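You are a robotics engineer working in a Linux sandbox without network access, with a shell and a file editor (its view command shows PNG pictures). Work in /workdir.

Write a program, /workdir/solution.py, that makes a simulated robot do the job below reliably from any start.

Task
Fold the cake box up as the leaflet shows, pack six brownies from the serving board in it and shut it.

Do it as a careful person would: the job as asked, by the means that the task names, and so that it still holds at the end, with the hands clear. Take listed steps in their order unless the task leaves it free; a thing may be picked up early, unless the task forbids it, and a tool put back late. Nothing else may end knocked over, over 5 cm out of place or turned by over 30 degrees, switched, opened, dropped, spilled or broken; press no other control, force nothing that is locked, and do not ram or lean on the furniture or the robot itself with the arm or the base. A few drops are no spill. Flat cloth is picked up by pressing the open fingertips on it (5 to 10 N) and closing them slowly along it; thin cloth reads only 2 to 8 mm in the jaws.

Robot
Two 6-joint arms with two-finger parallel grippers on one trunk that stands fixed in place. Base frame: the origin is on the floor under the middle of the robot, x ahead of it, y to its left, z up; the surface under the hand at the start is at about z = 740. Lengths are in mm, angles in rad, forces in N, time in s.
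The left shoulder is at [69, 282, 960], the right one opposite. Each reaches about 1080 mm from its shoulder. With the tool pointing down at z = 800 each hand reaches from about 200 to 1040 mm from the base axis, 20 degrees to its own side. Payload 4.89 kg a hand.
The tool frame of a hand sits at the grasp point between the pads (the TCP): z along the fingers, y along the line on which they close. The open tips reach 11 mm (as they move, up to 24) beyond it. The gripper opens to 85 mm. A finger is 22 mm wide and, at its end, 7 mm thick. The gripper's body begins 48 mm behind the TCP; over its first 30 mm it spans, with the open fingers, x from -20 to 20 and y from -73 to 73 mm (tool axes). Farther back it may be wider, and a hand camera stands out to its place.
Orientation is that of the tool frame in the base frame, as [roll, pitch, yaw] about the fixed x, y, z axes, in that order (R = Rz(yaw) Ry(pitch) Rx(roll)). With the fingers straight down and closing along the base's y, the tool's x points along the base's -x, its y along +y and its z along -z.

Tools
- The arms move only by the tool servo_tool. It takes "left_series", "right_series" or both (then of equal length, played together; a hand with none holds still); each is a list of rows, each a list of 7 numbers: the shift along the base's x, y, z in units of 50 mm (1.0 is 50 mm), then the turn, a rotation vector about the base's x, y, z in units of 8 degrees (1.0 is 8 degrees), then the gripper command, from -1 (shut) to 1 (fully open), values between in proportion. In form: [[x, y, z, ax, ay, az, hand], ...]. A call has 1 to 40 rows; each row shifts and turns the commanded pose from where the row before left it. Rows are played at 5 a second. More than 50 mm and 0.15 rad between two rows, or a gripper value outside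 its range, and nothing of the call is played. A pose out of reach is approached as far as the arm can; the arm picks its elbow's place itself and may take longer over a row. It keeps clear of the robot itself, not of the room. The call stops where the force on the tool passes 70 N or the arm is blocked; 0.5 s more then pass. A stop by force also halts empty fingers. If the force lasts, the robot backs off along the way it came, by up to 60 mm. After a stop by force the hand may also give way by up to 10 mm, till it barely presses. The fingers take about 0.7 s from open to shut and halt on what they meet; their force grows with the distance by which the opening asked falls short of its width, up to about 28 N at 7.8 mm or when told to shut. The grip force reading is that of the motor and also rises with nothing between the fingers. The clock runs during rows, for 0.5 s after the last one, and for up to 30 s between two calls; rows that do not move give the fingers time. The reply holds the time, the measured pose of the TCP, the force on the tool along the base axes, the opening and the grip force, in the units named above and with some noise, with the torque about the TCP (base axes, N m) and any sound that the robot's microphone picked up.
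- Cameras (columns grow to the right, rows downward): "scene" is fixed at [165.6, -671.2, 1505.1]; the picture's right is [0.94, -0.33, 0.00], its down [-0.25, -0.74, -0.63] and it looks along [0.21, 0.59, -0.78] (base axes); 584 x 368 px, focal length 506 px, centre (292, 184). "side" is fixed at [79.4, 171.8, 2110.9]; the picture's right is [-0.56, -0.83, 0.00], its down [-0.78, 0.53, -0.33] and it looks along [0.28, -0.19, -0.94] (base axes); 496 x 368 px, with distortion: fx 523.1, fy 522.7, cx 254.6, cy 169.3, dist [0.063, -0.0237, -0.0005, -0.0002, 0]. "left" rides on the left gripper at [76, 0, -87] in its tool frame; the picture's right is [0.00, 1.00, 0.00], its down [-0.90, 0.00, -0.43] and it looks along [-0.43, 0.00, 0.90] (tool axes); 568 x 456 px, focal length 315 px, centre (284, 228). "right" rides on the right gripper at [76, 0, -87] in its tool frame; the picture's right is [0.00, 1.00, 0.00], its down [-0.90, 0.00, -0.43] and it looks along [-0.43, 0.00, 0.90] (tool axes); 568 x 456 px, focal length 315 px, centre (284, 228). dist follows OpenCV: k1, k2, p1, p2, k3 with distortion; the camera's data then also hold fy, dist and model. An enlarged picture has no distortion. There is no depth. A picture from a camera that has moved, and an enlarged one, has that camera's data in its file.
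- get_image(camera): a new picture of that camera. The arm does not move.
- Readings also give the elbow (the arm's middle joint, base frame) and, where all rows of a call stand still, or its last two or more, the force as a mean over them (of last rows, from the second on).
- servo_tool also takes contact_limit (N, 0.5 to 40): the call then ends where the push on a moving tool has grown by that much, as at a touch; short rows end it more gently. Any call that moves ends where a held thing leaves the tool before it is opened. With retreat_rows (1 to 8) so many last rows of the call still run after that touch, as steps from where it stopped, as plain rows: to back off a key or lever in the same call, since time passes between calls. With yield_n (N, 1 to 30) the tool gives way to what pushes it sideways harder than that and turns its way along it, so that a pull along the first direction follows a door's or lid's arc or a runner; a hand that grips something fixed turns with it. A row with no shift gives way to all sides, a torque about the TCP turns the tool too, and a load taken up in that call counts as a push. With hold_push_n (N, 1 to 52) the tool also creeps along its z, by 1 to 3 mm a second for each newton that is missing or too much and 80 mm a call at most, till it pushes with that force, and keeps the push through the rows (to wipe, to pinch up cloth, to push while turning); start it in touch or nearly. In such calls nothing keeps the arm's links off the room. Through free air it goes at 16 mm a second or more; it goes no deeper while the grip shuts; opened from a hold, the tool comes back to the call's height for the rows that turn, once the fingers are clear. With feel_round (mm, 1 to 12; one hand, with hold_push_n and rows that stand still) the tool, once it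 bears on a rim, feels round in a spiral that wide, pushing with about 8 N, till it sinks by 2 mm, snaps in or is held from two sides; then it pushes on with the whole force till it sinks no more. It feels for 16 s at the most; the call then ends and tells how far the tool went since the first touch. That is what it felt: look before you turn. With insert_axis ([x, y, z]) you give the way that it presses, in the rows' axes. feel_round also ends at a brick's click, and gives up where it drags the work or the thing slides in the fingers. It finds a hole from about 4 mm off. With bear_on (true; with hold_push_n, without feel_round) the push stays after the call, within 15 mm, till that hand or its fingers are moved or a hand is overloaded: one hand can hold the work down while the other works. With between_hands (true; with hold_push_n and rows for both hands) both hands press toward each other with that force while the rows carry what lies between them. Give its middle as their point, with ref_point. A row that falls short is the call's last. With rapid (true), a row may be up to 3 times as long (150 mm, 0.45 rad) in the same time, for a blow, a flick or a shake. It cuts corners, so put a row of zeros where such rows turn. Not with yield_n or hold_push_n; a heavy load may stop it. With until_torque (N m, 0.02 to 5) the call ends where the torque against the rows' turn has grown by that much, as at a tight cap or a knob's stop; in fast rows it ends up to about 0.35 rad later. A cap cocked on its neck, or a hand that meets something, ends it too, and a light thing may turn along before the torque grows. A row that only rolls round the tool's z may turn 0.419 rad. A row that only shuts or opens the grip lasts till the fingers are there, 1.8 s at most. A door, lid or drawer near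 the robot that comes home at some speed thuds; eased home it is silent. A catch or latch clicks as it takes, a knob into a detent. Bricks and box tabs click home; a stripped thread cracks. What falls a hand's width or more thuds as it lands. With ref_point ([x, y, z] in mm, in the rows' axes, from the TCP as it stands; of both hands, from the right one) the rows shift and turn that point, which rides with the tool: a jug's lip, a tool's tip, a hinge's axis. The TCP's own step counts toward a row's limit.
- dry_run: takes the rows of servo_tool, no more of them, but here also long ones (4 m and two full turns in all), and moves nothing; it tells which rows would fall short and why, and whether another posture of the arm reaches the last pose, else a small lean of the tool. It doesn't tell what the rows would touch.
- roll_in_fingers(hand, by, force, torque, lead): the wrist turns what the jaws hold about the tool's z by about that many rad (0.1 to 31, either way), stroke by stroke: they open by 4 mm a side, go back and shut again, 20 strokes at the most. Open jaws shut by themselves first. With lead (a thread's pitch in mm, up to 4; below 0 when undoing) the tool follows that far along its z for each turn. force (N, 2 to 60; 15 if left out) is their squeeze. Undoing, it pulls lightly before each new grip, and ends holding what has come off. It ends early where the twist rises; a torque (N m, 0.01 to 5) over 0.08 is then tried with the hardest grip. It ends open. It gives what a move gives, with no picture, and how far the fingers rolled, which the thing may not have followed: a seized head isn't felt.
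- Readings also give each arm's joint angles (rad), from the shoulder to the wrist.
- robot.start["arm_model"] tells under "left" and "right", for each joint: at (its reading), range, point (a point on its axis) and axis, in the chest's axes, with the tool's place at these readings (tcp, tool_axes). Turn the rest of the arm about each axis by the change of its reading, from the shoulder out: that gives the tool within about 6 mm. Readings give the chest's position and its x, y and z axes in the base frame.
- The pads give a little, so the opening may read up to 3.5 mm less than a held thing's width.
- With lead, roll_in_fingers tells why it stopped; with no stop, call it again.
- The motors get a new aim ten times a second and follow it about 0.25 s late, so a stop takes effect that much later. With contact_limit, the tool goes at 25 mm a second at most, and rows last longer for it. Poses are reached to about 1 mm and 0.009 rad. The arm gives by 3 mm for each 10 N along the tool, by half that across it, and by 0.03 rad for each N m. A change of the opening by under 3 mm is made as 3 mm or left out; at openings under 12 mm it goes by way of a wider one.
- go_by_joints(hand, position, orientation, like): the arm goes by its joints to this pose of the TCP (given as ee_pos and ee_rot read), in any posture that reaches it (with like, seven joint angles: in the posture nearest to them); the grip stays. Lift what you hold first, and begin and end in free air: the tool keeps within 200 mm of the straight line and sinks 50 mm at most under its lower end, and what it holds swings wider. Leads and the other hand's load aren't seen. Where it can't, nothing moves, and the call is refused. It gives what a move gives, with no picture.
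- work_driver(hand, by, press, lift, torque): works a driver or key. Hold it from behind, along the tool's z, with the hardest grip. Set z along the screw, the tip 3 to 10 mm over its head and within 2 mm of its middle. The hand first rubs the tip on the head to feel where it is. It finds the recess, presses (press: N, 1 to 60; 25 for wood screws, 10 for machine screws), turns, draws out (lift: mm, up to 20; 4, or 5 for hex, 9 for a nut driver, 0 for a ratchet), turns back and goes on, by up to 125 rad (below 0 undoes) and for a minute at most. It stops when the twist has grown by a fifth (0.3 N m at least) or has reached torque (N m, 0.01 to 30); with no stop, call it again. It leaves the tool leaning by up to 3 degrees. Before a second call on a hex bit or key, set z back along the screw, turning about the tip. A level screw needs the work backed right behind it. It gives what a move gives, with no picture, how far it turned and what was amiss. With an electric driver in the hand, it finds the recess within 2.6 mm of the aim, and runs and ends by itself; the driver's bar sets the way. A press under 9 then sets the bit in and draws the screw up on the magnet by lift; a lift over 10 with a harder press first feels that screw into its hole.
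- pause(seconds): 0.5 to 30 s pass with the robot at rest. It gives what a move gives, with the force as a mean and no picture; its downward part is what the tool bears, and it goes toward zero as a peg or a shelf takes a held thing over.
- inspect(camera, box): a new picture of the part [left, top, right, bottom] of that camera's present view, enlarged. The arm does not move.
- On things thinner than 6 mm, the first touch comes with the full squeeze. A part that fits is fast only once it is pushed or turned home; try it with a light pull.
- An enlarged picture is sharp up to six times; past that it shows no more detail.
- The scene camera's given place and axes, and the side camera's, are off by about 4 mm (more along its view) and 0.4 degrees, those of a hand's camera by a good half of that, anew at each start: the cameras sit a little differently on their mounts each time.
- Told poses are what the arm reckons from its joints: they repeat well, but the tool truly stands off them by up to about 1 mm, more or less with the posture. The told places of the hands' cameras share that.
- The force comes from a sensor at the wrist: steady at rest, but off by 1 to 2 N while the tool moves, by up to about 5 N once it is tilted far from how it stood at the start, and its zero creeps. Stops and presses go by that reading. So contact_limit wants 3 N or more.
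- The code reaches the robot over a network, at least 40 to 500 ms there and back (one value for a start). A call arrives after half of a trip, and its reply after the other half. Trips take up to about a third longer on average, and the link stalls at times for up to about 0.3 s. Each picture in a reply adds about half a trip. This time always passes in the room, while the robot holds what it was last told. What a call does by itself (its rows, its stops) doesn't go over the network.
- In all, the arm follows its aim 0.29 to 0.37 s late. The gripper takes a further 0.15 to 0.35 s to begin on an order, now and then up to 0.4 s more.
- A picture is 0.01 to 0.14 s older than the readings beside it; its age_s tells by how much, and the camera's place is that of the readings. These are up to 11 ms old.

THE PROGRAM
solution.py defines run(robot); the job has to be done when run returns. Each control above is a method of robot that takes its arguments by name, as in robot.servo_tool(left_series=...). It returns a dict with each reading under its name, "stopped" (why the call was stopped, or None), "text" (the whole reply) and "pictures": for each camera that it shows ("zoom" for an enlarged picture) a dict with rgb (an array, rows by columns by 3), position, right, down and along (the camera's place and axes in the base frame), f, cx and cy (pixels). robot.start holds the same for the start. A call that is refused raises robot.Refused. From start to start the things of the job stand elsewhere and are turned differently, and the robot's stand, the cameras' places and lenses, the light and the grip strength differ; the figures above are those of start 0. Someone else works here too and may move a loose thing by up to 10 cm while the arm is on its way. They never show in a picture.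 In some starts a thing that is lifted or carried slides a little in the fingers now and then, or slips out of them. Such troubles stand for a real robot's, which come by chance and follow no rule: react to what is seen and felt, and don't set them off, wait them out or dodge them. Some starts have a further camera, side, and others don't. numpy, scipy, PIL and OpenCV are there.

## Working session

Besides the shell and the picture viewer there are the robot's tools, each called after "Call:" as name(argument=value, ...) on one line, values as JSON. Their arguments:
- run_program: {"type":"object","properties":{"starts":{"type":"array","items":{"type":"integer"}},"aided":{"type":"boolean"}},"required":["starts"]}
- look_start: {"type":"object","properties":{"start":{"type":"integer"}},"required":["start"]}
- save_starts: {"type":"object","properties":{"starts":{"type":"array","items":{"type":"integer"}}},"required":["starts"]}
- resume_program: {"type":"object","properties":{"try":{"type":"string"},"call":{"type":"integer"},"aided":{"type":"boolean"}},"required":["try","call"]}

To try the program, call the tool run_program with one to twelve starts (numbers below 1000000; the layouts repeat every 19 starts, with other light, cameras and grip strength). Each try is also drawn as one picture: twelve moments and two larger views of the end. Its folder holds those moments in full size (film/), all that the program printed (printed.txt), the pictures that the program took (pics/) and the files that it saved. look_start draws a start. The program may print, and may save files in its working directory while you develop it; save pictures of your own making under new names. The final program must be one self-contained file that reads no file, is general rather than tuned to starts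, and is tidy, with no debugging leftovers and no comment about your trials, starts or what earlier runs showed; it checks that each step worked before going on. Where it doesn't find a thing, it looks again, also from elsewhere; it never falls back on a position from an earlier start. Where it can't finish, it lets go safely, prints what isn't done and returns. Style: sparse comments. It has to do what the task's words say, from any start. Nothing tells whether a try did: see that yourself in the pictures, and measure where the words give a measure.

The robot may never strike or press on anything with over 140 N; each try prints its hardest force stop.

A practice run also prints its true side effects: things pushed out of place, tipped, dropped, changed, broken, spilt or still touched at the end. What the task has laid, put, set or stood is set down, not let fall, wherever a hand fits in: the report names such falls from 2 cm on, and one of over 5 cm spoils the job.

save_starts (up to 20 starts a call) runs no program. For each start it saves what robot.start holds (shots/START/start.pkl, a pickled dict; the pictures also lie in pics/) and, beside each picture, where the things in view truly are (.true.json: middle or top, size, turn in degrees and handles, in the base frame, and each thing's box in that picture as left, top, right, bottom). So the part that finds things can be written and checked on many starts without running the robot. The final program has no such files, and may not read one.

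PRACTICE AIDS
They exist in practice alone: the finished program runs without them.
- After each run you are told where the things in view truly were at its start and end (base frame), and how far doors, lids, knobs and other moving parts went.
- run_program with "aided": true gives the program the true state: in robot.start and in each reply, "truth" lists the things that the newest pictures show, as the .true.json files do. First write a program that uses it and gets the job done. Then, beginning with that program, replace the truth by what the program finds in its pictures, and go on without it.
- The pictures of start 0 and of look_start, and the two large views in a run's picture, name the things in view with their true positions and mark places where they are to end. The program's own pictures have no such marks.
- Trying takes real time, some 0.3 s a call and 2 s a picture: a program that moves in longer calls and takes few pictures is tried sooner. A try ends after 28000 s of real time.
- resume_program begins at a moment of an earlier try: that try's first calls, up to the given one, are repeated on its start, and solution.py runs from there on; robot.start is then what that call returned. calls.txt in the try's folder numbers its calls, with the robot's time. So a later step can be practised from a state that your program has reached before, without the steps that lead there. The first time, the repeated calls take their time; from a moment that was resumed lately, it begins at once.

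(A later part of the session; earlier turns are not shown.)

```bash
cd /workdir; sed -n 1,360p dev/p2.py
```

```text
# ---------------------------------------------------------------- the job


class FrontPlane:
    """Poses of the hand by points (u, z), where u is measured out from the front wall's hinge."""

    def __init__(self, box, x=0):
        self.frame = box.shifted(x, FRONT_HINGE)

    def pose(self, u, z, lean=0, opening=0):
        return self.frame.pose([0, -u, z], opening, lean)

    def at_crease(self, wall, lean, off, opening=0):
        """The fingertips `off` short of the crease atop the wall, which stands at the angle `wall`."""
        return self.pose(*polar(WALL, wall) + (0, CARD / 2) + polar(off, 90 + lean), lean, opening)

    def astride(self, inner, outer):
        return self.frame.jaws(*((-u, z) for u, z in (inner, outer)))

    def from_outside(self, outer, opening=84, slant=130):
        return self.astride(outer + polar(opening, slant), outer)

    def from_inside(self, lean, opening):
        """The outer finger leaning over the top of the upright wall."""
        outer = (0, 41) + polar(26, lean - 90)
        return self.astride(outer - polar(opening, lean), outer)


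class LidPlane:
    """Poses of the hand by points (y, z) in the plane in which the lid swings; at 180 it is shut."""

    def __init__(self, box):
        self.box = box

    @staticmethod
    def point(angle, along, off):
        return (BACK_HINGE, CARD / 2 + WALL) + polar(along, angle) + polar(off, angle - 90)

    def finger(self, tip, opening=0, lean=35):
        """One fingertip's inner corner at `tip`, the other on the side to which the hand leans."""
        return self.box.pose([0, *tip + np.sign(lean) * polar(opening / 2, -lean)], opening, lean)

    def on_lid(self, angle, along, off, opening=0, lean=35):
        return self.finger(self.point(angle, along, off), opening, lean)

    def behind(self, angle, y):
        """One finger on the lid, the other behind the back wall, where it keeps the box in place."""
        return self.box.jaws(self.point(angle, 60, CARD / 2), (y, 25))

    def on_corner(self, gap, flap, down=26, squeeze=0, off=0):
        """One finger on the lid, which stands `gap` open, the other `down` the flap, bent by `flap`."""
        angle = 180 - gap
        on_flap = (self.point(angle, LID_LENGTH, off) + polar(down, angle + flap)
                   + polar(CARD / 2 - squeeze, angle + flap - 90))
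        return self.box.jaws(self.point(angle, LID_LENGTH - 30, off + CARD / 2), on_flap)


class Job:
    """`front` is the hand at the box's front end, `rear` the one at its lid."""

    SPOTS = [(x, y) for y in (-29, 31) for x in (46, 0, -46)]

    def __init__(self, robot):
        self.robot, readings = robot, dict(robot.start)
        self.hands = [Hand(robot, name, readings) for name in ("left", "right")]
        self.hands[0].other, self.hands[1].other = self.hands[::-1]
        self.front = self.rear = self.box = self.board = None
        self.headroom = 70

    # Looking

    def scene(self):
        return View(self.robot.get_image(camera="scene")["pictures"]["scene"])

    def rest_pose(self, hand):
        """High up and near the hand's shoulder, swung out from the box."""
        shoulder = hand.arm.points[0]
        heading = bearing(self.box.origin - shoulder) + 35 * np.sign(shoulder[1])
        return self.box.pose([*self.box.from_base(shoulder + [*polar(400, heading), 0])[:2], 300])

    def step_aside(self, hand):
        hand.travel(self.rest_pose(hand), self.headroom)

    def look(self, hand, y, x=-5, height=210, turn=0):
        """A view of a place from above, or aslant where the arm is too short for that."""
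        toward = unit([*self.box.from_base(hand.arm.points[0])[:2] - (x, y), 0])
        camera = [*polar(1, turn), 0]
        poses = [self.box.pose([x, y, height] + toward * height * sin(lean), 0, lean, toward, camera)
                 for lean in (0, 8, 16, 24, 32)]
        hand.travel(max(poses, key=lambda pose: hand.ease([pose])), self.headroom)
        return hand.view()

    def locate(self, hand, edges, y=None):
        """Find the box anew by some of its edges, from over y or the hand's own end. Returns the view."""
        if y is None:
            y = -70 if hand is self.front else 130
        for x, height in ((-5, 210), (-5, 210), (-45, 280), (35, 280), (-5, 210)):
            view = self.look(hand, y, x, height)
            frame, _, seen = fit([view], self.box, edges)
            if firmness(edges, seen) >= 8:
                self.box = frame
                return view
            frame = search([view, self.scene()], edges, self.box, 130, range(-45, 46, 3))[1]
            frame, _, seen = fit([view], frame, edges)
            if firmness(edges, seen) >= 8:
                self.box = frame
        raise Stuck("the box is not to be seen")

    def lies_flat(self, view, edges):
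        return find_edges(view, self.box, edges, 2)[0].mean() > 0.4

    def survey(self):
        ahead = Frame(600, 0, 90)
        for x, turn in ((-170, 0), (-110, 40), (-110, -40)):
            for hand, y in zip(self.hands, (190, -190)):
                hand.travel(ahead.pose([x, y, 370], camera=[*polar(-1, turn), 0]), 300)
            views = [self.scene()] + [hand.view() for hand in self.hands]
            score, blank = search(views, BLANK, ahead, 420, range(0, 360, 3))
            brownies = [found.origin for view in views for found in find_brownies(view)
                        if np.linalg.norm(found.origin - blank.origin) < 500]
            if score > 0.45 and len(brownies) > 2:
                break
        else:
            raise Stuck("the blank and the brownies are not to be seen")
        side = -np.sign(blank.from_base(np.median(brownies, 0))[0])
        self.box = Frame(*blank.origin[:2], blank.heading, side)
        self.front, self.rear = self.hands if side > 0 else self.hands[::-1]

        views = []
        for hand in self.hands:
            hand.travel(self.rest_pose(hand), 300)
        for hand, y in ((self.rear, 110), (self.front, 30)):
            self.step_aside(hand.other)
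            views += self.calibrate(hand, y)
        self.find_board(views)

    def calibrate(self, hand, y):
        """Find how the hand's camera really sits, from views of the blank with the wrist turned."""
        for _ in range(3):
            views = [self.locate(hand, BLANK, y)]
            views += [self.look(hand, y, turn=turn) for turn in (45, -45)]
            frame, error, _ = fit(views, self.box, BLANK, calibrate=True)
            if sum(firmness(BLANK, find_edges(view, frame, BLANK, 2)[0]) >= 8 for view in views) >= 2:
                self.box, hand.camera_error = frame, error
                return views
        raise Stuck("the views of the blank do not agree")

    def find_board(self, views):
        """The frame of the row of brownies."""
        places = []
        for extra in (None, (-90, -60), (-90, 80), (-20, 0)):
            if extra:
                views = [self.look(self.front, extra[1], extra[0], 280)]
            for view in views:
                for found in find_brownies(view):
                    if all(np.linalg.norm(found.origin - place) > 30 for place in places):
                        places.append(found.origin)
            lines = [Frame(*a[:2], bearing(b - a)) for a in places for b in places if a is not b]
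            rows = [[place for place in places if abs(line.from_base(place)[0]) < 15] for line in lines]
            row = max(rows, key=len, default=[])
            if len(row) >= 6:
                break
        if len(row) < 4:
            raise Stuck("the serving board is not to be seen")
        middle = np.mean(row, 0)
        turn = wrap(bearing(np.linalg.svd(row - middle)[2][0]) - self.box.heading, 180)
        self.board = Frame(*middle[:2], self.box.heading + turn, self.box.side)

    # Holding and bending

    def holding(self, x, y, toward, lean=33, level=CARD):
        """The closed fingers on the card, leaning out of the other hand's way."""
        return self.box.pose([x, y, level], 0, lean, toward, np.cross(toward, UP) * np.sign(toward[1]))

    def hold(self, hand, pose, force):
        hand.travel(raised(pose, 55))
        if hand.move(raised(pose, 9), step=5, contact_limit=5) or not hand.touch(raised(pose, -6)):
            hand.let_go()
            return False
        hand.press(force)
        return True

    def hold_and_locate(self, hand, edges, hold, force, look_at=None):
        """Pin the box down, then have the other hand see where it lies."""
        for _ in range(3):
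            self.step_aside(hand.other)
            pose = self.holding(*hold)
            held = self.hold(hand, pose, force)
            self.locate(hand.other, edges, look_at)
            if held and np.linalg.norm(tip_of(self.holding(*hold)) - tip_of(pose)) < 12:
                return
            hand.let_go()
        raise Stuck("the box could not be held down")

    def beside(self, hinge, out, camera=NEAR, level=0):
        """Poses by (r, z) that put the narrow side of the closed fingers at r out from a hinge."""
        return lambda r, z: self.box.pose(hinge + out * (r + FINGER) + UP * (z + level), camera=camera)

    def camera_side(self, hand, *places):
        """The side, front or back, on which the camera suits the arm better with the hand turned across."""
        return max((BACK, -BACK),
                   key=lambda camera: hand.ease([self.box.pose(place, camera=camera) for place in places]))

    def fold_panel(self, hand, hinge, out, width, tail, times=1, camera=NEAR):
        """Raise a flat panel by friction on its edge, then bend it on through the points of `tail`."""
        at = self.beside(hinge, out, camera)
        hand.travel(at(width + 6, 5))
        idle = hand.force()
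        on_table = hand.touch(at(width + 6, -5))
        if on_table:
            at = self.beside(hinge, out, camera, hand.tip()[2] - TABLE)
        low = 0.3 if on_table else -5
        # The first stroke slips off, but leaves the edge high enough for the second.
        hand.move(at(width + 6, low), at(width, low), at(width - 10, low - 0.3),
                  *(at(width * cos(a) - 11, width * sin(a)) for a in (6, 12, 18, 24)),
                  at(width + 6, 0.45 * width), at(width + 6, 0.6), step=3.5)
        hand.move(at(width + 1, 0.5), at(width - 7, 0), *self.arc(at, width, range(12, 61, 6)),
                  at(0, 0.68 * width), step=3)
        risen = (hand.force() - idle) @ self.box.axes @ out > 2
        for _ in range(times if risen else 0):
            hand.move(*(at(*point) for point in tail), step=4, rest=2)
            hand.move(*(at(*point) for point in tail[::-1]), at(14, 0.7 * width), step=8)
        hand.move(at(25, 0.75 * width), at(25, 70), step=10)
        return risen

    @staticmethod
    def arc(at, width, angles):
        return [at(width * cos(a) - 7 * min(1, (90 - a) / 50), width * (sin(a) - 0.1) - 1.5) for a in angles]

    # The steps

    def fold_side(self, s):
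        edges = np.r_[FRONT, SLOTS, LID, BACK_WALL, side_outline(-1)]

        def roles(end):
            """The working hand, the middle of the hinge for it, and the place and lean of the other hand."""
            return (self.rear if end > 0 else self.front, NEAR * SIDE_HINGE * s + BACK * 15 * end,
                    (-42 * s, -30 * end, -BACK * 0.9 * end - NEAR * 0.3 * s))

        def ease(hand, hinge, hold):
            at = self.beside(hinge, NEAR * s)
            poses = [at(SIDE_WIDTH + 6, 70), at(SIDE_WIDTH + 6, 0), at(-28, 10)]
            return hand.ease(poses, self.holding(*hold))

        hand, hinge, hold = max(map(roles, (-1, 1)), key=lambda plan: ease(*plan))
        self.hold_and_locate(hand.other, edges, hold, 50)
        for _ in range(3):
            risen = self.fold_panel(hand, hinge, NEAR * s, SIDE_WIDTH,
                                    [(-10, 27), (-21, 26), (-27, 19), (-28, 10)], 4)
            view = self.locate(hand, edges)
            if risen and not self.lies_flat(view, side_outline(s)):
                hand.other.let_go()
                return
        raise Stuck("a side did not come up")

    def work_place(self):
        """A place beside the board, with room for a finger between, where both arms work at ease."""
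        front, rear = self.front, self.rear

        def ease(box):
            at_front = [*(box.pose([x, -105, z]) for x, z in ((135, 70), (135, 10), (-135, 10))),
                        FrontPlane(box).from_outside((60, 8))]
            at_lid = [box.pose([-135, 105, 70]), box.pose([0, 335, 0]),
                      *(box.pose([0, 312, z], 0, 35) for z in (40, 150))]
            return min(0.55, front.ease(at_front, self.rest_pose(rear)),
                       rear.ease(at_lid, self.rest_pose(front)))

        reach = (-10, -190) if self.box.side > 0 else (0, -50)
        return max((self.board.shifted(BOARD_WIDTH / 2 + 36 + SIDE_HINGE + SIDE_WIDTH, y)
                    for y in np.linspace(*reach, 10)), key=ease)

    def slide_blank(self):
        """Take the blank by its raised side and draw it to the work place."""
        goal, grip = self.work_place(), [SIDE_HINGE, 0, 16]
        edges = np.r_[FRONT, SLOTS, LID, side_outline(-1)]

        def ease(hand, camera):
            poses = [frame.pose(grip, camera=camera) for frame in (self.box, goal)]
            return hand.ease(poses, self.rest_pose(hand.other))

        hand, camera = max(product(self.hands, (-BACK, BACK)), key=lambda plan: ease(*plan))
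        self.step_aside(hand.other)
        for _ in range(4):
            self.locate(hand, edges, 30)
            turn, shift = wrap(goal.heading - self.box.heading), goal.origin - self.box.origin
            if abs(turn) < 2 and np.linalg.norm(shift) < 6:
                return
            frames = [self.box]
            for k in np.linspace(0, 1, 9):
                frame = Frame(*(self.box.origin + k * shift)[:2], self.box.heading + k * turn, goal.side)
                gap = self.board.from_base(frame.to_base(BLANK[:, :3]))[:, 0].min() - BOARD_WIDTH / 2
                origin = frame.origin + self.board.axes[:, 0] * max(0, 15 - gap)
                frames.append(Frame(*origin[:2], frame.heading, goal.side))
            hand.travel(self.box.pose([SIDE_HINGE + 3, 0, 60], 40, camera=camera))
            astride = self.box.pose(np.add(grip, NEAR * 3), 40, camera=camera)
            if not hand.move(astride, step=5, contact_limit=5):
                hand.move(self.box.pose(grip, camera=camera), step=1, rest=4)
                hand.move(*(frame.pose(grip, camera=camera) for frame in frames), step=8, rest=2)
                hand.move(hand.offset(0, 24), rest=3)
                self.box = goal
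            hand.move(hand.offset(UP * 50), step=15)
        raise Stuck("the blank could not be drawn clear of the board")

    def fold_sides(self):
        self.fold_side(1)
        self.slide_blank()
        self.fold_side(-1)

    def fold_ear(self, hand, s, end):
        """Sweep a finger round the ear's hinge, rising so that the ear's tip does not drag on the floor."""
        way = [(135, 92, 12), (125, 104, 12)]
        for a in (*range(-10, 160, 20), 160):
            along, across = polar(28, a + 90), polar(1, a)
            way.append((*EAR_HINGE + along + (1.5 + np.abs(across) @ [FINGER, 8]) * across,
                        np.interp(a, (30, 110), (12, 18))))
        way = [self.box.pose([s * x, end * y, z]) for x, y, z in way]
        hand.travel(way[0])
        if not hand.move(*way, step=6, contact_limit=10):
            hand.move(*way[:-6:-1], step=10)
        hand.move(hand.offset(self.box.axes @ [0, 4 * end, 52]), step=10)
        if end < 0:
            # The ear has drawn its side outward; the side has to stand upright for the front wall.
            at = self.beside(NEAR * SIDE_HINGE * s - BACK * 50, NEAR * s)
            hand.travel(at(24, 27))
            hand.move(at(-2, 27), at(15, 27), at(15, 70), step=6)

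    def ear_is_in(self, view, s, end):
        """The ear's fluted top edge shows along the end of the tray."""
        ears = [self.box.shifted(s * SIDE_HINGE, end * EAR_HINGE, turn * s * end * self.box.side)
                for turn in (-15, -9, -3, 3)]
        lines = np.vstack([ear.patch(-s * np.arange(6, 37), np.arange(-6, 7), 40) for ear in ears])
        light = np.log(view.sample(view.rgb, lines).sum(2))
        return np.median(np.abs(light[:, 6:] + light[:, :-6] - 2 * light[:, 3:-3]), 1).max() > 0.22

    def fold_ears(self):
        for hand, end, edges, wall, y, force in ((self.rear, 1, LID, BACK_WALL, -45, 25),
                                                 (self.front, -1, np.r_[FRONT, SLOTS], FRONT_WALL, 50, 40)):
            self.hold_and_locate(hand.other, edges, (0, y, -BACK * end), force)
            out = (-end, end)
            for _ in range(3):
                for s in out:
                    self.fold_ear(hand, s, end)
                view = self.locate(hand, np.r_[edges, wall])
                out = [s for s in out if not self.ear_is_in(view, s, end)]
                if not out:
                    break
            else:
                raise Stuck("an ear did not turn in")
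            if hand is self.rear:
                self.front.let_go()

    def lift_front_edge(self):
        """Stroke the inner wall's edge upward, till it stays high enough for a finger to pass under it."""
        hand = self.front
        camera = self.camera_side(hand, [0, -190, 0], [0, -150, 30])
        at = self.beside(BACK * FRONT_HINGE, -BACK, camera)
        hand.travel(at(90, 5))
        if hand.touch(at(90, -5)):
```

```bash
cd /workdir; sed -n 360,700p dev/p2.py
```

```text
        if hand.touch(at(90, -5)):
            at = self.beside(BACK * FRONT_HINGE, -BACK, camera, hand.tip()[2] - TABLE)
        hand.move(at(90, 0.3), at(76, 0), *(at(*polar(76 - 0.15 * a, a)) for a in range(5, 41, 5)),
                  at(92, 48), at(90, 1), step=4)
        hand.move(at(83, 1), at(80, 4), at(76, 14), at(70, 24), at(66, 28), step=4, rest=1)
        hand.move(at(90, 26), at(95, 70), step=8)

    def crease_front(self):
        """Bend the crease at the wall's top far over, with the jaws as a splint on the crease next to it."""
        hand = self.front
        for _ in range(3):
            self.lift_front_edge()
            plane = max((FrontPlane(self.box, x) for x in (0, 40, -40)), key=lambda plane: min(
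                0.6, hand.ease([plane.from_outside((88, 8)), plane.at_crease(3, 38, 4)])))
            hand.move(plane.from_outside((88, 50)), plane.from_outside((88, 8)), rest=2)
            under = map(plane.from_outside, ((50, 8), (41, 12), (32, 15)))
            if not hand.move(*under, step=4, contact_limit=16):
                hand.move(plane.from_outside((30, 21), 40), plane.from_outside((30, 25), 20),
                          step=1.5, rest=2)
                hand.move(plane.at_crease(40, -50, -1, 8), plane.at_crease(40, -50, -1), step=1, rest=4)
                if hand.read("gripper_width") > 1.5:
                    break
            hand.move(plane.from_outside((88, 25)), plane.from_outside((88, 50)), step=8)
        else:
            raise Stuck("the front wall did not come up")
        hand.move(*(plane.at_crease(40, lean, -1) for lean in range(-45, 1, 5)),
                  *(plane.at_crease(wall, 0, 0) for wall in (30, 20, 10, 3)), step=3)
        hand.move(*(plane.at_crease(3, lean, lean / 10) for lean in range(2, 39, 4)), rest=2)
        hand.move(*(plane.at_crease(wall, 32 - wall / 4, 5) for wall in range(10, 61, 10)),
                  plane.at_crease(45, 10, 5), step=4)
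        hand.move(hand.offset(0, 50), rest=3)
        hand.move(plane.pose(25, 100, 0, 64), step=15)

    def roll_front(self):
        """One finger raises the front wall, the other rolls the inner wall over till its tabs click in."""
        hand, plane = self.front, FrontPlane(self.box)
        self.crease_front()
        hand.clicks = 0
        for attempt in range(3):
            hand.move(plane.from_outside((85, 60), 84, 145), rest=3)
            hand.move(*map(plane.from_outside, ((48, 9), (30, 11), (18, 19), (1, 27))),
                      plane.from_outside((0, 33), 84, 124), step=5, rest=2)
            # The second finger passes over the inner wall's edge and bears on its face.
            hand.move(plane.from_outside((0, 33), 42, 124), step=3, rest=3)
            for inner, z in (((-22, 55), 31), ((-24, 44), 27), ((-25, 33), 22), ((-25, 22), 19)):
                hand.move(plane.astride(inner, (0, z)), step=3, rest=3)
            # Closing aslant lifts the tabs over the floor; they spring into their slots as the jaws open.
            lean = 19 + 3 * attempt
            hand.move(plane.from_inside(8, 31), step=1, rest=3)
            for opening in (30, 25, 20, 15, 10):
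                hand.move(plane.from_inside(lean, opening), step=1, rest=3)
            hand.move(plane.from_inside(lean, 24), plane.pose(-3.5, 19, 0, 30), step=1, rest=3)
            hand.move(plane.pose(-3.5, 70, 0, 30), step=15)
            hand.move(plane.pose(-5, 70), rest=4)
            hand.move(plane.pose(-5, 30), step=3, contact_limit=20)
            hand.move(plane.pose(-5, 90), step=15)
            if hand.clicks >= 2:
                self.rear.let_go()
                return
        raise Stuck("the tabs did not click into their slots")

    def fold_back_wall(self):
        """Hold the back wall down and tip the tray up against it."""
        hand = self.front
        self.hold_and_locate(self.rear, RIM, (0, 110, BACK), 30)

        def place(angle, gap=-4):
            y, z = (BACK_HINGE, 1.5) + polar(174.6 + gap, 180 - angle) + polar(24, 90 - angle)
            return [0, y - FINGER, z]

        camera = self.camera_side(hand, *map(place, (0, 45, 90)))

        def at(*where):
            return self.box.pose(place(*where), camera=camera)

        hand.travel(at(0, 12))
        idle = hand.force()
        hand.move(*map(at, range(0, 91, 5)), step=8)
        bent = np.linalg.norm(hand.force() - idle) > 2
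        hand.move(*map(at, range(80, 39, -10)), at(40, 25), step=8)
        hand.move(self.box.pose([0, -60, 220], camera=camera))
        self.rear.let_go(step=2)
        self.rear.move(self.rear.offset(UP * 10), step=2)
        self.rear.move(self.rear.offset(self.box.axes @ [0, 60, 120]), step=15)
        self.headroom = 170
        if not bent:
            raise Stuck("the back wall was not folded")

    def fold_lid(self):
        """Press the lid back on the table, which tips the tray up, and fold its wings and flap."""
        front, rear = self.front, self.rear

        def on_lid(angle):
            return self.box.pose([0, *(BACK_HINGE, 7) + polar(78, angle)], 0, 33, -BACK)

        self.step_aside(rear)
        front.move(self.box.pose([0, 100, 160], 0, 33, -BACK), on_lid(50))
        front.move(*map(on_lid, (35, 25, 15, 5)), step=5)
        if not front.touch(front.offset(UP * -17)):
            raise Stuck("the lid could not be held down")
        front.press(50)
        wing = [(-8, 21), (-17, 20), (-23, 15), (-26, 9), (-28, -1)]
        panels = [(wing_outline(s), NEAR * WING_HINGE * s + BACK * 220, NEAR * s, WING_WIDTH, wing)
                  for s in (-1, 1)]
        panels.append((FLAP, BACK * FLAP_HINGE, BACK, FLAP_WIDTH, [(-4, 20)]))
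        self.locate(rear, LID, 290)
        for edges, hinge, out, width, tail in panels:
            camera = self.camera_side(rear, hinge + out * 50, hinge) if edges is FLAP else NEAR
            if not any(self.fold_panel(rear, hinge, out, width, tail, 1, camera) for _ in range(3)):
                raise Stuck("a wing or the flap did not come up")
        self.step_aside(rear)
        front.let_go(step=4)
        front.move(*map(on_lid, (25, 35, 45)), self.box.pose([0, 90, 130], 0, 33, -BACK), step=6)
        # The lid may outweigh the tray and leave it tipped up.
        front.move(self.box.pose([0, 40, 130]))
        front.move(self.box.pose([0, 40, CARD + 3]), step=5, contact_limit=4)
        front.move(self.box.pose([0, 40, 130]), step=20)

    def floor(self, point):
        """The level of what lies under a point."""
        if (np.abs(self.box.from_base(point)[:2]) < SIDE_HINGE).all():
            return CARD
        on_board = (np.abs(self.board.from_base(point)[:2]) < (BOARD_WIDTH / 2, BOARD_LENGTH / 2)).all()
        return BOARD_HEIGHT if on_board else 0

    def no_room(self, place, brownies):
        """A wall or another brownie is where the open fingers would go."""
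        fingers = place.patch((-FINGER, FINGER), np.r_[-42:-25:4, 26:43:4], 0)
        walls = np.abs(np.abs(self.box.from_base(fingers)[..., :2]).max(2) - SIDE_HINGE)
        return walls.min() < 4 or any(
            np.abs(other.from_base(fingers[1:-1])[..., :2]).max(2).min() < BROWNIE / 2 for other in brownies)

    def plan_grip(self, brownie, others, goal):
        """The hand, its lean and the brownie's frame, turned so that the fingers close along its y."""
        def merit(hand, lean, turn):
            place = brownie.squared_to(self.box, turn)
            poses = [place.grip(90, 52, lean), place.grip(10, 52, lean), goal.grip(70, 46, lean)]
            return (hand.ease(poses, self.rest_pose(hand.other))
                    - (lean + abs(turn)) / 100 - 2 * self.no_room(place, others))

        hand, lean, turn = max(product((self.front, self.rear), (0, 16), (0, 90, -90)),
                               key=lambda plan: merit(*plan))
        return hand, lean, brownie.squared_to(self.box, turn)

    def pick(self, hand, lean, place, opening):
        """Grip the brownie near a place. Returns where it stands and on what level, or None."""
        over = place.grip(90, 52, lean)
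        inward = unit((hand.arm.points[0] - over[0]) * (1, 1, 0))
        hand.travel((over[0] + inward * 80 + UP * 80, *over[1:]), self.headroom)
        hand.move(over, rest=2)
        seen = [brownie for brownie in find_brownies(hand.view(), self.floor)
                if np.linalg.norm(brownie.origin - place.origin) < 30]
        if not seen:
            return None
        place, level = seen[0].squared_to(place), self.floor(seen[0].origin)
        hand.move(place.grip(level + 35, 52, lean))
        if hand.move(place.grip(level + 5, 52, lean), step=4, contact_limit=4):
            if hand.tip()[2] > TABLE + BOARD_HEIGHT + 7:
                hand.move(hand.offset(UP * 40))
                return None
            level = BOARD_HEIGHT
        # Cake dents easily: close in small steps, to just under its width.
        hand.move(*(place.grip(level + 5, opening + gap, lean) for gap in (9.6, 6.4, 3.2, 0)), rest=4)
        for _ in range(3):
            hand.wait()
            if hand.read("gripper_width") < BROWNIE + 0.5:
                break
        return place, level

    def rim_in_place(self, view):
        """The front wall's top edge shows wherever the picture's border and the fingers allow."""
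        in_view = view.sample(view.light, self.box.to_base([FRONT_RIM[:, :3]])) > view.wood_light - 1
        return find_edges(view, self.box, FRONT_RIM, 4)[0].sum() >= 0.4 * in_view.sum()

    def carry(self, hand, lean, place, level, spot):
        """Set the held brownie down on a spot, or back on its place if the box is no longer there."""
        def set_down(place, level):
            hand.move(place.grip(level + 5.3, opening, lean), step=3, rest=2, contact_limit=4)
            return hand.tip()[2] < TABLE + level + 20

        opening, goal = hand.aim[2], self.box.shifted(*spot)
        x, y, _ = self.box.from_base(place.origin)
        round_the_lid = [self.box.shifted(np.sign(x) * 140, spot[1])] if y > 60 else []
        way = [frame.grip(53, opening, lean) for frame in (place, *round_the_lid, goal)]
        hand.move(*way, step=20, rest=1)
        if not (self.rim_in_place(hand.view()) and set_down(goal, CARD)):
            hand.move(*way[::-1], step=20, rest=1)
            set_down(place, level)
        hand.move(hand.offset(0, 46), rest=3)
        hand.move(hand.offset(UP * 60), step=20)

    def loose_brownies(self, view):
        """The brownies in a view that are neither on a spot in the box nor among other people's things."""
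        def loose(place):
            x, y, _ = self.board.from_base(place)
            gaps = np.linalg.norm(self.box.from_base(place)[:2] - np.array(self.SPOTS), axis=1)
            return abs(y) < BOARD_LENGTH / 2 + 110 and x > -130 and gaps.min() > 9

        return [brownie for brownie in find_brownies(view, self.floor) if loose(brownie.origin)]

    def seek_brownies(self):
        middle = self.box.from_base(self.board.origin)[1]
        over_board = [(-135, middle + shift) for shift in (0, -150, 150)]
        for x, y in (*over_board, (30, -150), (130, 50), (30, 200)):
            hand = max((self.front, self.rear),
                       key=lambda hand: hand.ease([self.box.pose([x, y, 170])], self.rest_pose(hand.other)))
            self.step_aside(hand.other)
            found = self.loose_brownies(self.look(hand, y, x))
            if found:
                return found
        raise Stuck("no more brownies are to be seen")

    def pack(self):
        hand, waiting = self.front, []
        for attempt in range(14):
            view = self.locate(hand, RIM, 0)
            free = [spot for spot in self.SPOTS if not self.filled(view, spot)]
            if not free:
                return
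            strays = [brownie for brownie in self.loose_brownies(view) if self.floor(brownie.origin) == CARD]
            waiting = waiting or strays or self.seek_brownies()
            waiting.sort(key=lambda brownie: self.box.from_base(brownie.origin)[1])
            brownie = strays[0] if strays else waiting[0]
            waiting = [other for other in waiting if other is not brownie]
            hand, lean, place = self.plan_grip(brownie, waiting + find_brownies(view, self.floor),
                                               self.box.shifted(*free[0]))
            self.step_aside(hand.other)
            misses = max(0, attempt + len(free) - len(self.SPOTS))
            held = self.pick(hand, lean, place, BROWNIE - min(3, 1.5 + 0.4 * misses))
            if held:
                self.carry(hand, lean, *held, free[0])
            else:
                waiting = []
        raise Stuck("not all brownies could be packed")

    def filled(self, view, spot):
        top = self.box.patch(*np.add.outer(spot, np.arange(-12, 13, 3)), CARD + BROWNIE_HEIGHT)
        return view.sample(view.brownie_map().astype(np.float32), top).mean() > 0.5

    def swing_lid(self):
        """The rear hand swings the lid over till it stands ajar, while the front hand holds the box."""
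        front, rear = self.front, self.rear
        self.hold_and_locate(front, RIM, (0, -77, -BACK, 42, 46), 25, look_at=60)
        lid = LidPlane(self.box)
        rear.travel(lid.finger((312, 40)), self.headroom)
        rear.move(*(lid.finger(polar(185, a) + (BACK_HINGE + 8 * a / 90, CARD / 2))
                    for a in range(10, 91, 4)), step=12)
        rear.move(*(lid.on_lid(a, 190 - a / 2, 8) for a in range(94, 123, 4)), step=8)
        rear.move(lid.on_lid(128, 120, 7, 20), lid.on_lid(134, 105, 6, 45), lid.on_lid(140, 88, 4, 70),
                  lid.on_lid(146, 72, 3, 82), lid.on_lid(149, 60, 2, 82), step=5)
        way_out = ((0, 0, 30), (0, -30, 38), (0, -60, 86))
        front.move(*(front.offset(self.box.axes @ shift) for shift in way_out), step=8)
        front.move(front.aim, rest=2)
        front.aim = (*front.measured(), 0)
        rear.move(lid.behind(156, 95), lid.behind(158, 87), step=3)

    def tuck_flap(self):
        """The front hand bends the flap in and presses the lid home."""
        hand, lid = self.front, LidPlane(self.box)
        for gap in (19, 17, 15):
            hand.move(lid.on_corner(22, 35, off=50), lid.on_corner(22, 35, off=10), rest=2)
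            idle = hand.force()
            hand.move(lid.on_corner(gap + 2, 35), lid.on_corner(gap + 1, 50), step=3)
            for stage in ((gap, 65, 26, 1), (gap, 80, 26, 2), (gap - 1, 100, 22, 4)):
                hand.move(lid.on_corner(*stage), step=2, rest=2)
            if (idle - hand.force()) @ self.box.axes[:, 1] > 1.5:
                break
        # The flap has to be well down inside the front wall before the finger lets it spring back.
        for stage in ((13, 103, 18, 5), (9, 103, 18, 5), (6.5, 97, 12, 5)):
            hand.move(lid.on_corner(*stage), step=2, rest=2)
        hand.move(lid.on_lid(176, 133, 1.5, 60, -5), step=1.5, rest=2)
        hand.move(lid.on_lid(180, 133, -0.5, 60, -5), step=2, rest=2)
        hand.move(hand.offset(UP * 42), step=4)
        hand.move(hand.offset(UP * 45), step=10)

    def lid_is_down(self):
        """From low in front, no brownie shows under the flap."""
        high, low = (self.box.pose([0, -140, z], 0, 42, -BACK) for z in (130, 70))
        self.front.move(high, low, rest=2)
        view = self.front.view()
        self.front.move(high)
        return not any(self.filled(view, spot) for spot in self.SPOTS)

    def shut(self):
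        self.swing_lid()
        for _ in range(3):
            self.tuck_flap()
            if self.lid_is_down():
                break
        self.rear.move(LidPlane(self.box).behind(158, 100), step=6)
        self.rear.move(self.rear.offset(UP * 80), step=6)
        self.step_aside(self.rear)
        if not self.is_shut():
            raise Stuck("the lid did not stay shut")

    def is_shut(self):
        """No brownie shows from above, and from behind the lid is seen to end short of the front wall."""
        view = self.look(self.front, 0)
        if any(self.filled(view, spot) for spot in self.SPOTS):
            return False
        self.step_aside(self.front)
        self.rear.travel(self.box.pose([-40, 150, 110], 0, 35), self.headroom)
        view = self.rear.view()
        self.step_aside(self.rear)
        lines = self.box.patch(np.arange(-70, 71, 4), np.arange(-92, -65), 43)
        profile = np.median(np.log(view.sample(view.rgb, lines)), 1)
        return np.abs(profile[3:] - profile[:-3]).max() > 0.18

    def steps(self):
        return [("finding the things", self.survey),
                ("folding the sides", self.fold_sides),
                ("folding the ears", self.fold_ears),
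                ("rolling the front wall", self.roll_front),
                ("folding the back wall", self.fold_back_wall),
                ("folding the lid's wings and flap", self.fold_lid),
                ("packing the brownies", self.pack),
                ("shutting the box", self.shut)]


def run(robot):
    job = Job(robot)
    steps = job.steps()
    for done, (_, step) in enumerate(steps):
        try:
            step()
        except (Stuck, robot.Refused) as trouble:
            for hand in job.hands:
                with suppress(Stuck, robot.Refused):
                    hand.withdraw()
            print(f"Stopped, as {trouble}. Not done: {', '.join(name for name, _ in steps[done:])}.")
            return
    print("The box is folded, packed with six brownies and shut.")
```

```bash
cd /workdir; cat dev/dbg.py dev/mk.py dev/x_tr.py dev/x_roll.py dev/t_66.py dev/t_rim.py; cat dev/mont.py
```

```text
# ---- harness
np.set_printoptions(precision=1,suppress=True,linewidth=220)
import builtins
LOGF=open('log.txt','w')
def print(*a):
    builtins.print(*a,file=LOGF,flush=True)
    if VERBOSE or str(a[0])[:4] in('FAIL','LAST'): builtins.print(*a)
VERBOSE=False
SH={'left':'L','right':'R','side':'s','front':'f','back':'b','ear':'e','wall':'w','top':'top','inner':'in','lid':'lid','wing':'wg','flap':'flap'}
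class Spy:
    def __init__(s,robot,n): s.r=robot; s.n=n; s.start=dict(robot.start); s.Refused=robot.Refused; s.T={}; s.now={}; s.br=[]; s.note(robot.start); s.maxf=0
    def note(s,r):
        t=r.get('truth')
        if t:
            s.now={o['name']:o for o in t}; s.T.update(s.now); s.br=[o for o in t if o['name']=='brownie']
        s.last=r; s.t=r.get('time',s.__dict__.get('t',0))
    def __getattr__(s,k):
        def f(**a):
            r=getattr(s.r,k)(**a); s.n+=1; s.note(r)
            if r.get('stopped') and 'as much as was asked' not in r['stopped']: print('  STOP',s.n,r['stopped'][:110])
            for h in re.findall(r'heard:.*',r.get('text','')): print('  ',s.n,h[:60])
            return r
        return f
    def angles(s): return ' '.join('%s=%.0f'%(''.join(SH[w] for w in k[9:].split()),v['now']) for k,v in sorted(s.now.items()) if 'now' in v and 'cake' in k and abs(v['now'])>.5)
    def err(s,F):
        b=s.T.get('cake box')
        if not b: return ''
        c=np.array([*b['centre'][:2],740.]); d=F.from_base(c)[:2]+[0,86.6*(cos(b['tilt'])-1)]
        return '%s %.1f'%(d,wrap(b['yaw']+90-F.heading))
def after(cls,name,fn):
    old=getattr(cls,name)
    def new(self,*a,**k):
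        r=old(self,*a,**k); fn(self,r,*a); return r
    setattr(cls,name,new)
after(Job,'locate',lambda j,r,h,e,*y:print('  loc',j.robot.n,h.name[0],j.robot.err(j.box),'f%.0f'%firmness(e,find_edges(r,j.box,e,2)[0]),j.robot.angles()))
after(Job,'calibrate',lambda j,r,h,y:print('  cal',h.name[0],h.camera_error[:3],np.degrees(h.camera_error[3:])*10,j.robot.err(j.box)))
after(Job,'fold_panel',lambda j,r,*a:print('  panel',j.robot.n,r,j.robot.angles()))
after(Job,'fold_ear',lambda j,r,*a:print('  ear',j.robot.n,j.robot.angles()))
def fr(F): return (round(float(F.origin[0]),2),round(float(F.origin[1]),2),round(float(F.heading),2),int(F.side))
def state(j): return dict(box=fr(j.box),board=fr(j.board),headroom=j.headroom,err=[np.round(h.camera_error,5).tolist() for h in j.hands],hues=[np.round(h.wood_hues,3).tolist() for h in j.hands],aim=[[np.round(h.aim[0],2).tolist(),np.round(Rotation.from_matrix(h.aim[1]).as_rotvec(),5).tolist(),round(float(h.aim[2]),1)] for h in j.hands])
def run(robot):
    import traceback,json
    spy=Spy(robot,RESUME['call'] if RESUME else 0)
    if RESUME: spy.start.update(spy.pause(seconds=0.5)); spy.start['arm_model']=RESUME['arm']
    j=Job(spy)
    if RESUME:
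        j.box,j.board,j.headroom=Frame(*RESUME['box']),Frame(*RESUME['board']),RESUME['headroom']
        j.front,j.rear=j.hands if j.box.side>0 else j.hands[::-1]
        for h,e in zip(j.hands,RESUME['err']): h.camera_error=np.array(e)
        for h,e in zip(j.hands,RESUME.get('hues',[])): h.wood_hues=e
        for h,a in zip(j.hands,RESUME['aim'] or []): h.aim=(np.array(a[0]),rotation(a[1]),a[2])
    S={}
    try:
        for k,(name,step) in enumerate(j.steps()):
            if FIRST<=k<=LAST:
                step(); print('LAST' if k==LAST else 'DONE',k,name,'call',spy.n,'t%.0f'%spy.t,spy.angles()); S[k+1]=dict(state(j),call=spy.n,arm=spy.start['arm_model'])
    except Exception as e:
        print('FAIL',repr(e),'call',spy.n,spy.angles(),[(f.name,f.lineno) for f in traceback.extract_tb(e.__traceback__) if f.name not in('new','run')])
    json.dump(S,open('state.json','w'))
"""mk.py last [run first] [extra.py]: build solution.py with harness"""
import sys,json,glob
a=sys.argv[1:]; at=[int(x[1:]) for x in a if x[0]=='@']; a=[x for x in a if x[0]!='@']; extra=[x for x in a if x.endswith('.py')]; a=[x for x in a if x not in extra]
last=int(a[0]); R=None; first=0
if len(a)>1:
    d=glob.glob("/workdir/runs/%03d_start%s"%(int(a[1].split(":")[0]),(a[1].split(":")+["*"])[1]))[0]; first=int(a[2]); R=json.load(open(glob.glob(d+'/**/state.json',recursive=True)[0]))[a[2]]; print(d.split('/')[-1],'call',R['call'])
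if at: R['call']=at[0]; R['aim']=None
src=''.join(open('/workdir/dev/'+f).read() for f in ['p1.py','p2.py','dbg.py']+extra)+'\nFIRST,LAST,RESUME=%r,%r,%r\n'%(first,last,R)
compile(src,'s','exec'); open('/workdir/solution.py','w').write(src)

def _tr(h,r,*a):
    import sys
    f=sys._getframe(2)
    if f.f_code.co_name in TRACE:
        j=f.f_locals['self'] if 'self' in f.f_locals else f.f_back.f_locals['self']; q=j.box.from_base(h.tip()); F=h.read('contact_force')@j.box.axes
        print('   ',h.robot.n,h.name[0],q,'w%.1f g%.1f'%(h.read('gripper_width'),h.read('grasp_force')),np.round(F),h.robot.angles())
after(Hand,'move',_tr)
TRACE=['fold_ear','roll_front','crease_front','pick','carry','set_down','swing_lid','tuck_flap','shut']
def _eo(s,r,view,sg,end):
    ears = [s.box.shifted(sg * SIDE_HINGE, end * EAR_HINGE, turn * sg * end * s.box.side) for turn in (-15, -9, -3, 3)]
    light = np.log(view.sample(view.rgb, np.vstack([ear.patch(-sg * np.arange(6, 37), np.arange(-6, 7), 40) for ear in ears])).sum(2))
    print('  earcheck',sg,end,r,'%.2f'%np.median(np.abs(light[:, 6:] + light[:, :-6] - 2 * light[:, 3:-3]), 1).max())
after(Job,'ear_is_in',_eo)
_s=search
def search(*a):
    r=_s(*a); print('  search %.2f'%r[0],fr(r[1])); return r
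after(Hand,'view',lambda h,r,*a:setattr(Job,'_last',r))
def _shut(s,r):
    lines = s.box.patch(np.arange(-70, 71, 4), np.arange(-92, -65), 43)
    profile = np.median(np.log(s._last.sample(s._last.rgb, lines)), 1)
    print('  shut?',r,'%.2f'%np.abs(profile[3:] - profile[:-3]).max())
after(Job,'is_shut',_shut)
_lf=Job.lies_flat
def _lf2(s,view,edges):
    print('  flat? %.2f'%find_edges(view, s.box, edges, 2)[0].mean()); return _lf(s,view,edges)
Job.lies_flat=_lf2
_n=Spy.note
def _note(s,r):
    old=s.__dict__.get('allb'); _n(s,r)
    b=s.now.get('cake box')
    if b and r.get('truth'):
        c=np.array(b['centre'][:2])
        if old is not None and np.linalg.norm(c-old)>12: print('  boxmove',s.n,old,c)
        s.allb=c
    for line in r.get('text','').split('\n'):
        if 'someone' in line.lower() or 'slip' in line.lower(): print('  TEXT',s.n,line[:150])
Spy.note=_note

_fe=find_edges
def find_edges(v,f,e,r):
    o=_fe(v,f,e,r)
    if e is FRONT_RIM: print('  rimcheck',o[0].sum(),(v.sample(v.light,f.to_base([e[:,:3]]))>v.wood_light-1).sum())
    return o
after(Job,'plan_grip',lambda j,r,*a:print('  plan',r[0].name,r[1],'%.0f'%wrap(r[2].heading-j.box.heading),j.box.from_base(r[2].origin)))
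def _down(s,r):
    v=s._last; m=v.brownie_map().astype(np.float32)
    print('  down?',r,np.array([10*v.sample(m,s.box.patch(*np.add.outer(sp,np.arange(-12,13,3)),25)).mean() for sp in s.SPOTS]))
after(Job,'lid_is_down',_down)
from t_rim import *
np.set_printoptions(precision=2,suppress=True)
def cal(r,names,F):
    vs=[load(r+'/pics/%s.png'%n,np.zeros(6)) for n in names]
    f,e,_=fit(vs,F,BLANK,calibrate=True); return e
def draw(v,f,E,seen,s=1.4):
    im=cv2.resize(v.picture['rgb'][...,::-1].copy(),None,fx=s,fy=s)
    for p,k in zip(v.pixels(f.to_base(E[:,:3])),seen): cv2.circle(im,tuple(((p+.5)*s).astype(int).tolist()),2,(0,255,0) if k else (0,0,255),-1)
    return im[:420]
if __name__=='__main__':
    r='../runs/109_start66'
    e=cal(r,['020_left','023_left','025_left'],Frame(500,1,231)); print(e)
    T=Frame(589,162,223); ims=[]
    for n in (344,361):
        v=load(r+'/pics/%d_left.png'%n,e)
        f,_,seen=fit([v],T,RIM); print(n,v.wood_hue,v.wood_light,firmness(RIM,seen),T.from_base(f.origin),f.heading-T.heading)
        ims.append(draw(v,f,RIM,seen))
    cv2.imwrite('/tmp/m.png',np.hstack(ims))
import json,glob,os,re,numpy as np,cv2,sys
exec(open('p1.py').read()+open('p2.py').read())
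def load(path,err):
    d=json.load(open(path[:-4]+'.json')); d={k:(np.array(v) if isinstance(v,list) else v) for k,v in d.items()}; d['rgb']=cv2.imread(path)[...,::-1]; return View(d,np.array(err))
if __name__=='__main__':
  r='../runs/091_start50'; st=json.load(open(r+'/state.json'))['6']; box=Frame(*st['box'])
  ims=[]
  for n in (308,322,336,339):
    v=load(r+'/pics/%d_left.png'%n,st['err'][0])
    f,_,seen=fit([v],box,RIM)
    print(n,v.wood_hue,v.wood_light,v.wood_green,firmness(RIM,seen),seen.mean(),box.from_base(f.origin),f.heading-box.heading)
    im=cv2.resize(v.picture['rgb'][...,::-1].copy(),None,fx=1.5,fy=1.5)
    for p,s in zip(v.pixels(f.to_base(RIM[:,:3])),seen): cv2.circle(im,tuple(((p+.5)*1.5).astype(int).tolist()),2,(0,255,0) if s else (0,0,255),-1)
    ims.append(im[:420])
  cv2.imwrite('/tmp/m.png',np.vstack([np.hstack(ims[:2]),np.hstack(ims[2:])]))
import sys,cv2,numpy as np,glob,os
# usage: mont.py out cols width files...
out=sys.argv[1]; cols=int(sys.argv[2]); W=int(sys.argv[3]); fs=sys.argv[4:]
ims=[]
for f in fs:
    im=cv2.imread(f); h=int(W*0.75); s=min(W/im.shape[1],h/im.shape[0])
    im=cv2.resize(im,None,fx=s,fy=s,interpolation=cv2.INTER_AREA if s<1 else cv2.INTER_CUBIC)
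    c=np.zeros((h,W,3),np.uint8); c[:im.shape[0],:im.shape[1]]=im[:h,:W]
    cv2.putText(c,os.path.basename(f)[:-4],(3,14),0,0.5,(0,255,255),1); ims.append(c)
while len(ims)%cols: ims.append(ims[0]*0)
cv2.imwrite(out,np.vstack([np.hstack(ims[i:i+cols]) for i in range(0,len(ims),cols)]))
```

```bash
cd /workdir; ls runs/109_start66/pics | tr '\n' ' '; echo; sed -n 280,375p runs/109_start66/calls.txt | cut -c1-110; cd dev; python mont.py /tmp/m.png 3 560 ../runs/109_start66/pics/{344,354,361,372}_*.png ../runs/109_start66/pics/341_*.png ../runs/109_start66/pics/340_*.png
```

```text
000_left.json 000_left.png 000_right.json 000_right.png 000_scene.json 000_scene.png 000_side.json 000_side.png 003_scene.json 003_scene.png 004_left.json 004_left.png 005_right.json 005_right.png 011_right.json 011_right.png 014_right.json 014_right.png 016_right.json 016_right.png 020_left.json 020_left.png 023_left.json 023_left.png 025_left.json 025_left.png 035_left.json 035_left.png 059_left.json 059_left.png 065_left.json 065_left.png 076_left.json 076_left.png 085_left.json 085_left.png 106_left.json 106_left.png 116_right.json 116_right.png 128_right.json 128_right.png 137_left.json 137_left.png 153_left.json 153_left.png 200_left.json 200_left.png 218_right.json 218_right.png 256_left.json 256_left.png 260_left.json 260_left.png 264_right.json 264_right.png 271_right.json 271_right.png 276_right.json 276_right.png 281_left.json 281_left.png 287_left.json 287_left.png 292_left.json 292_left.png 296_left.json 296_left.png 303_left.json 303_left.png 308_left.json 308_left.png 312_left.json 312_left.png 319_left.json 319_left.png 324_left.json 324_left.png 328_left.json 328_left.png 334_left.json 334_left.png 341_left.json 341_left.png 342_scene.json 342_scene.png 344_left.json 344_left.png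 348_left.json 348_left.png 354_left.json 354_left.png 361_left.json 361_left.png 365_left.json 365_left.png 372_left.json 372_left.png 379_left.json 379_left.png 383_left.json 383_left.png 389_left.json 389_left.png 397_left.json 397_left.png 401_left.json 401_left.png 407_left.json 407_left.png 414_left.json 414_left.png 418_left.json 418_left.png 425_left.json 425_left.png 432_left.json 432_left.png 436_left.json 436_left.png 442_left.json 442_left.png 449_left.json 449_left.png 454_left.json 454_left.png 460_left.json 460_left.png 467_left.json 467_left.png 471_left.json 471_left.png 477_left.json 477_left.png 485_left.json 485_left.png 489_left.json 489_left.png 495_left.json 495_left.png 
280 716.5 s servo_tool
281 716.6 s get_image
282 717.8 s servo_tool
283 720.0 s servo_tool
284 722.3 s servo_tool
285 723.5 s pause
286 728.7 s servo_tool
287 728.8 s get_image
288 733.9 s servo_tool
289 737.5 s servo_tool
290 739.6 s servo_tool
291 740.8 s servo_tool
292 744.3 s servo_tool
293 744.4 s get_image
294 744.5 s get_image
295 746.7 s servo_tool
296 746.9 s get_image
297 748.9 s servo_tool
298 751.0 s servo_tool
299 752.6 s servo_tool
300 752.7 s get_image
301 753.9 s servo_tool
302 756.1 s servo_tool
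303 759.2 s servo_tool
304 760.3 s pause
305 762.2 s servo_tool
306 762.2 s get_image
307 764.8 s servo_tool
308 766.4 s servo_tool
309 770.5 s servo_tool
310 772.4 s servo_tool
311 773.6 s servo_tool
312 775.9 s servo_tool
313 776.0 s get_image
314 777.8 s servo_tool
315 779.9 s servo_tool
316 781.5 s servo_tool
317 781.6 s get_image
318 782.7 s servo_tool
319 785.0 s servo_tool
320 787.4 s servo_tool
321 788.6 s pause
322 790.5 s servo_tool
323 790.5 s get_image
324 793.0 s servo_tool
325 794.7 s servo_tool
326 798.7 s servo_tool
327 800.6 s servo_tool
328 801.8 s servo_tool
329 804.1 s servo_tool
330 804.2 s get_image
331 806.0 s servo_tool
332 808.1 s servo_tool
333 809.7 s servo_tool
334 809.8 s get_image
335 810.9 s servo_tool
336 813.2 s servo_tool
337 815.6 s servo_tool
338 816.8 s pause
339 818.7 s servo_tool
340 818.7 s get_image
341 820.7 s servo_tool
342 822.2 s servo_tool
343 826.2 s servo_tool
344 828.3 s servo_tool
345 829.6 s servo_tool
346 831.9 s servo_tool
347 831.9 s get_image
348 833.7 s servo_tool
349 835.8 s servo_tool
350 837.5 s servo_tool
351 837.5 s get_image
352 838.6 s servo_tool
353 840.9 s servo_tool
354 843.4 s servo_tool
355 844.6 s pause
356 846.4 s servo_tool
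357 846.5 s get_image
358 848.5 s servo_tool
359 850.0 s servo_tool
360 854.0 s servo_tool
361 855.9 s servo_tool
362 857.1 s servo_tool
363 859.4 s servo_tool
364 859.5 s get_image
365 861.3 s servo_tool
366 863.4 s servo_tool
367 865.0 s servo_tool
368 865.1 s get_image
369 866.3 s servo_tool
370 868.5 s servo_tool
371 870.9 s servo_tool
372 872.1 s pause
373 873.7 s servo_tool
374 873.8 s get_image
375 875.8 s servo_tool[ WARN:0@0.056] global loadsave.cpp:275 findDecoder imread_('../runs/109_start66/pics/340_*.png'): can't open/read file: check file path/integrity
Traceback (most recent call last):
  File "/workdir/dev/mont.py", line 6, in <module>
    im=cv2.imread(f); h=int(W*0.75); s=min(W/im.shape[1],h/im.shape[0])
                                             ^^^^^^^^
AttributeError: 'NoneType' object has no attribute 'shape'
```

```bash
cd /workdir/dev; python mont.py /tmp/m.png 3 560 ../runs/109_start66/pics/{324,328,334,341,342,344,348,354,361}_*.png
```

```text
(no output)
```

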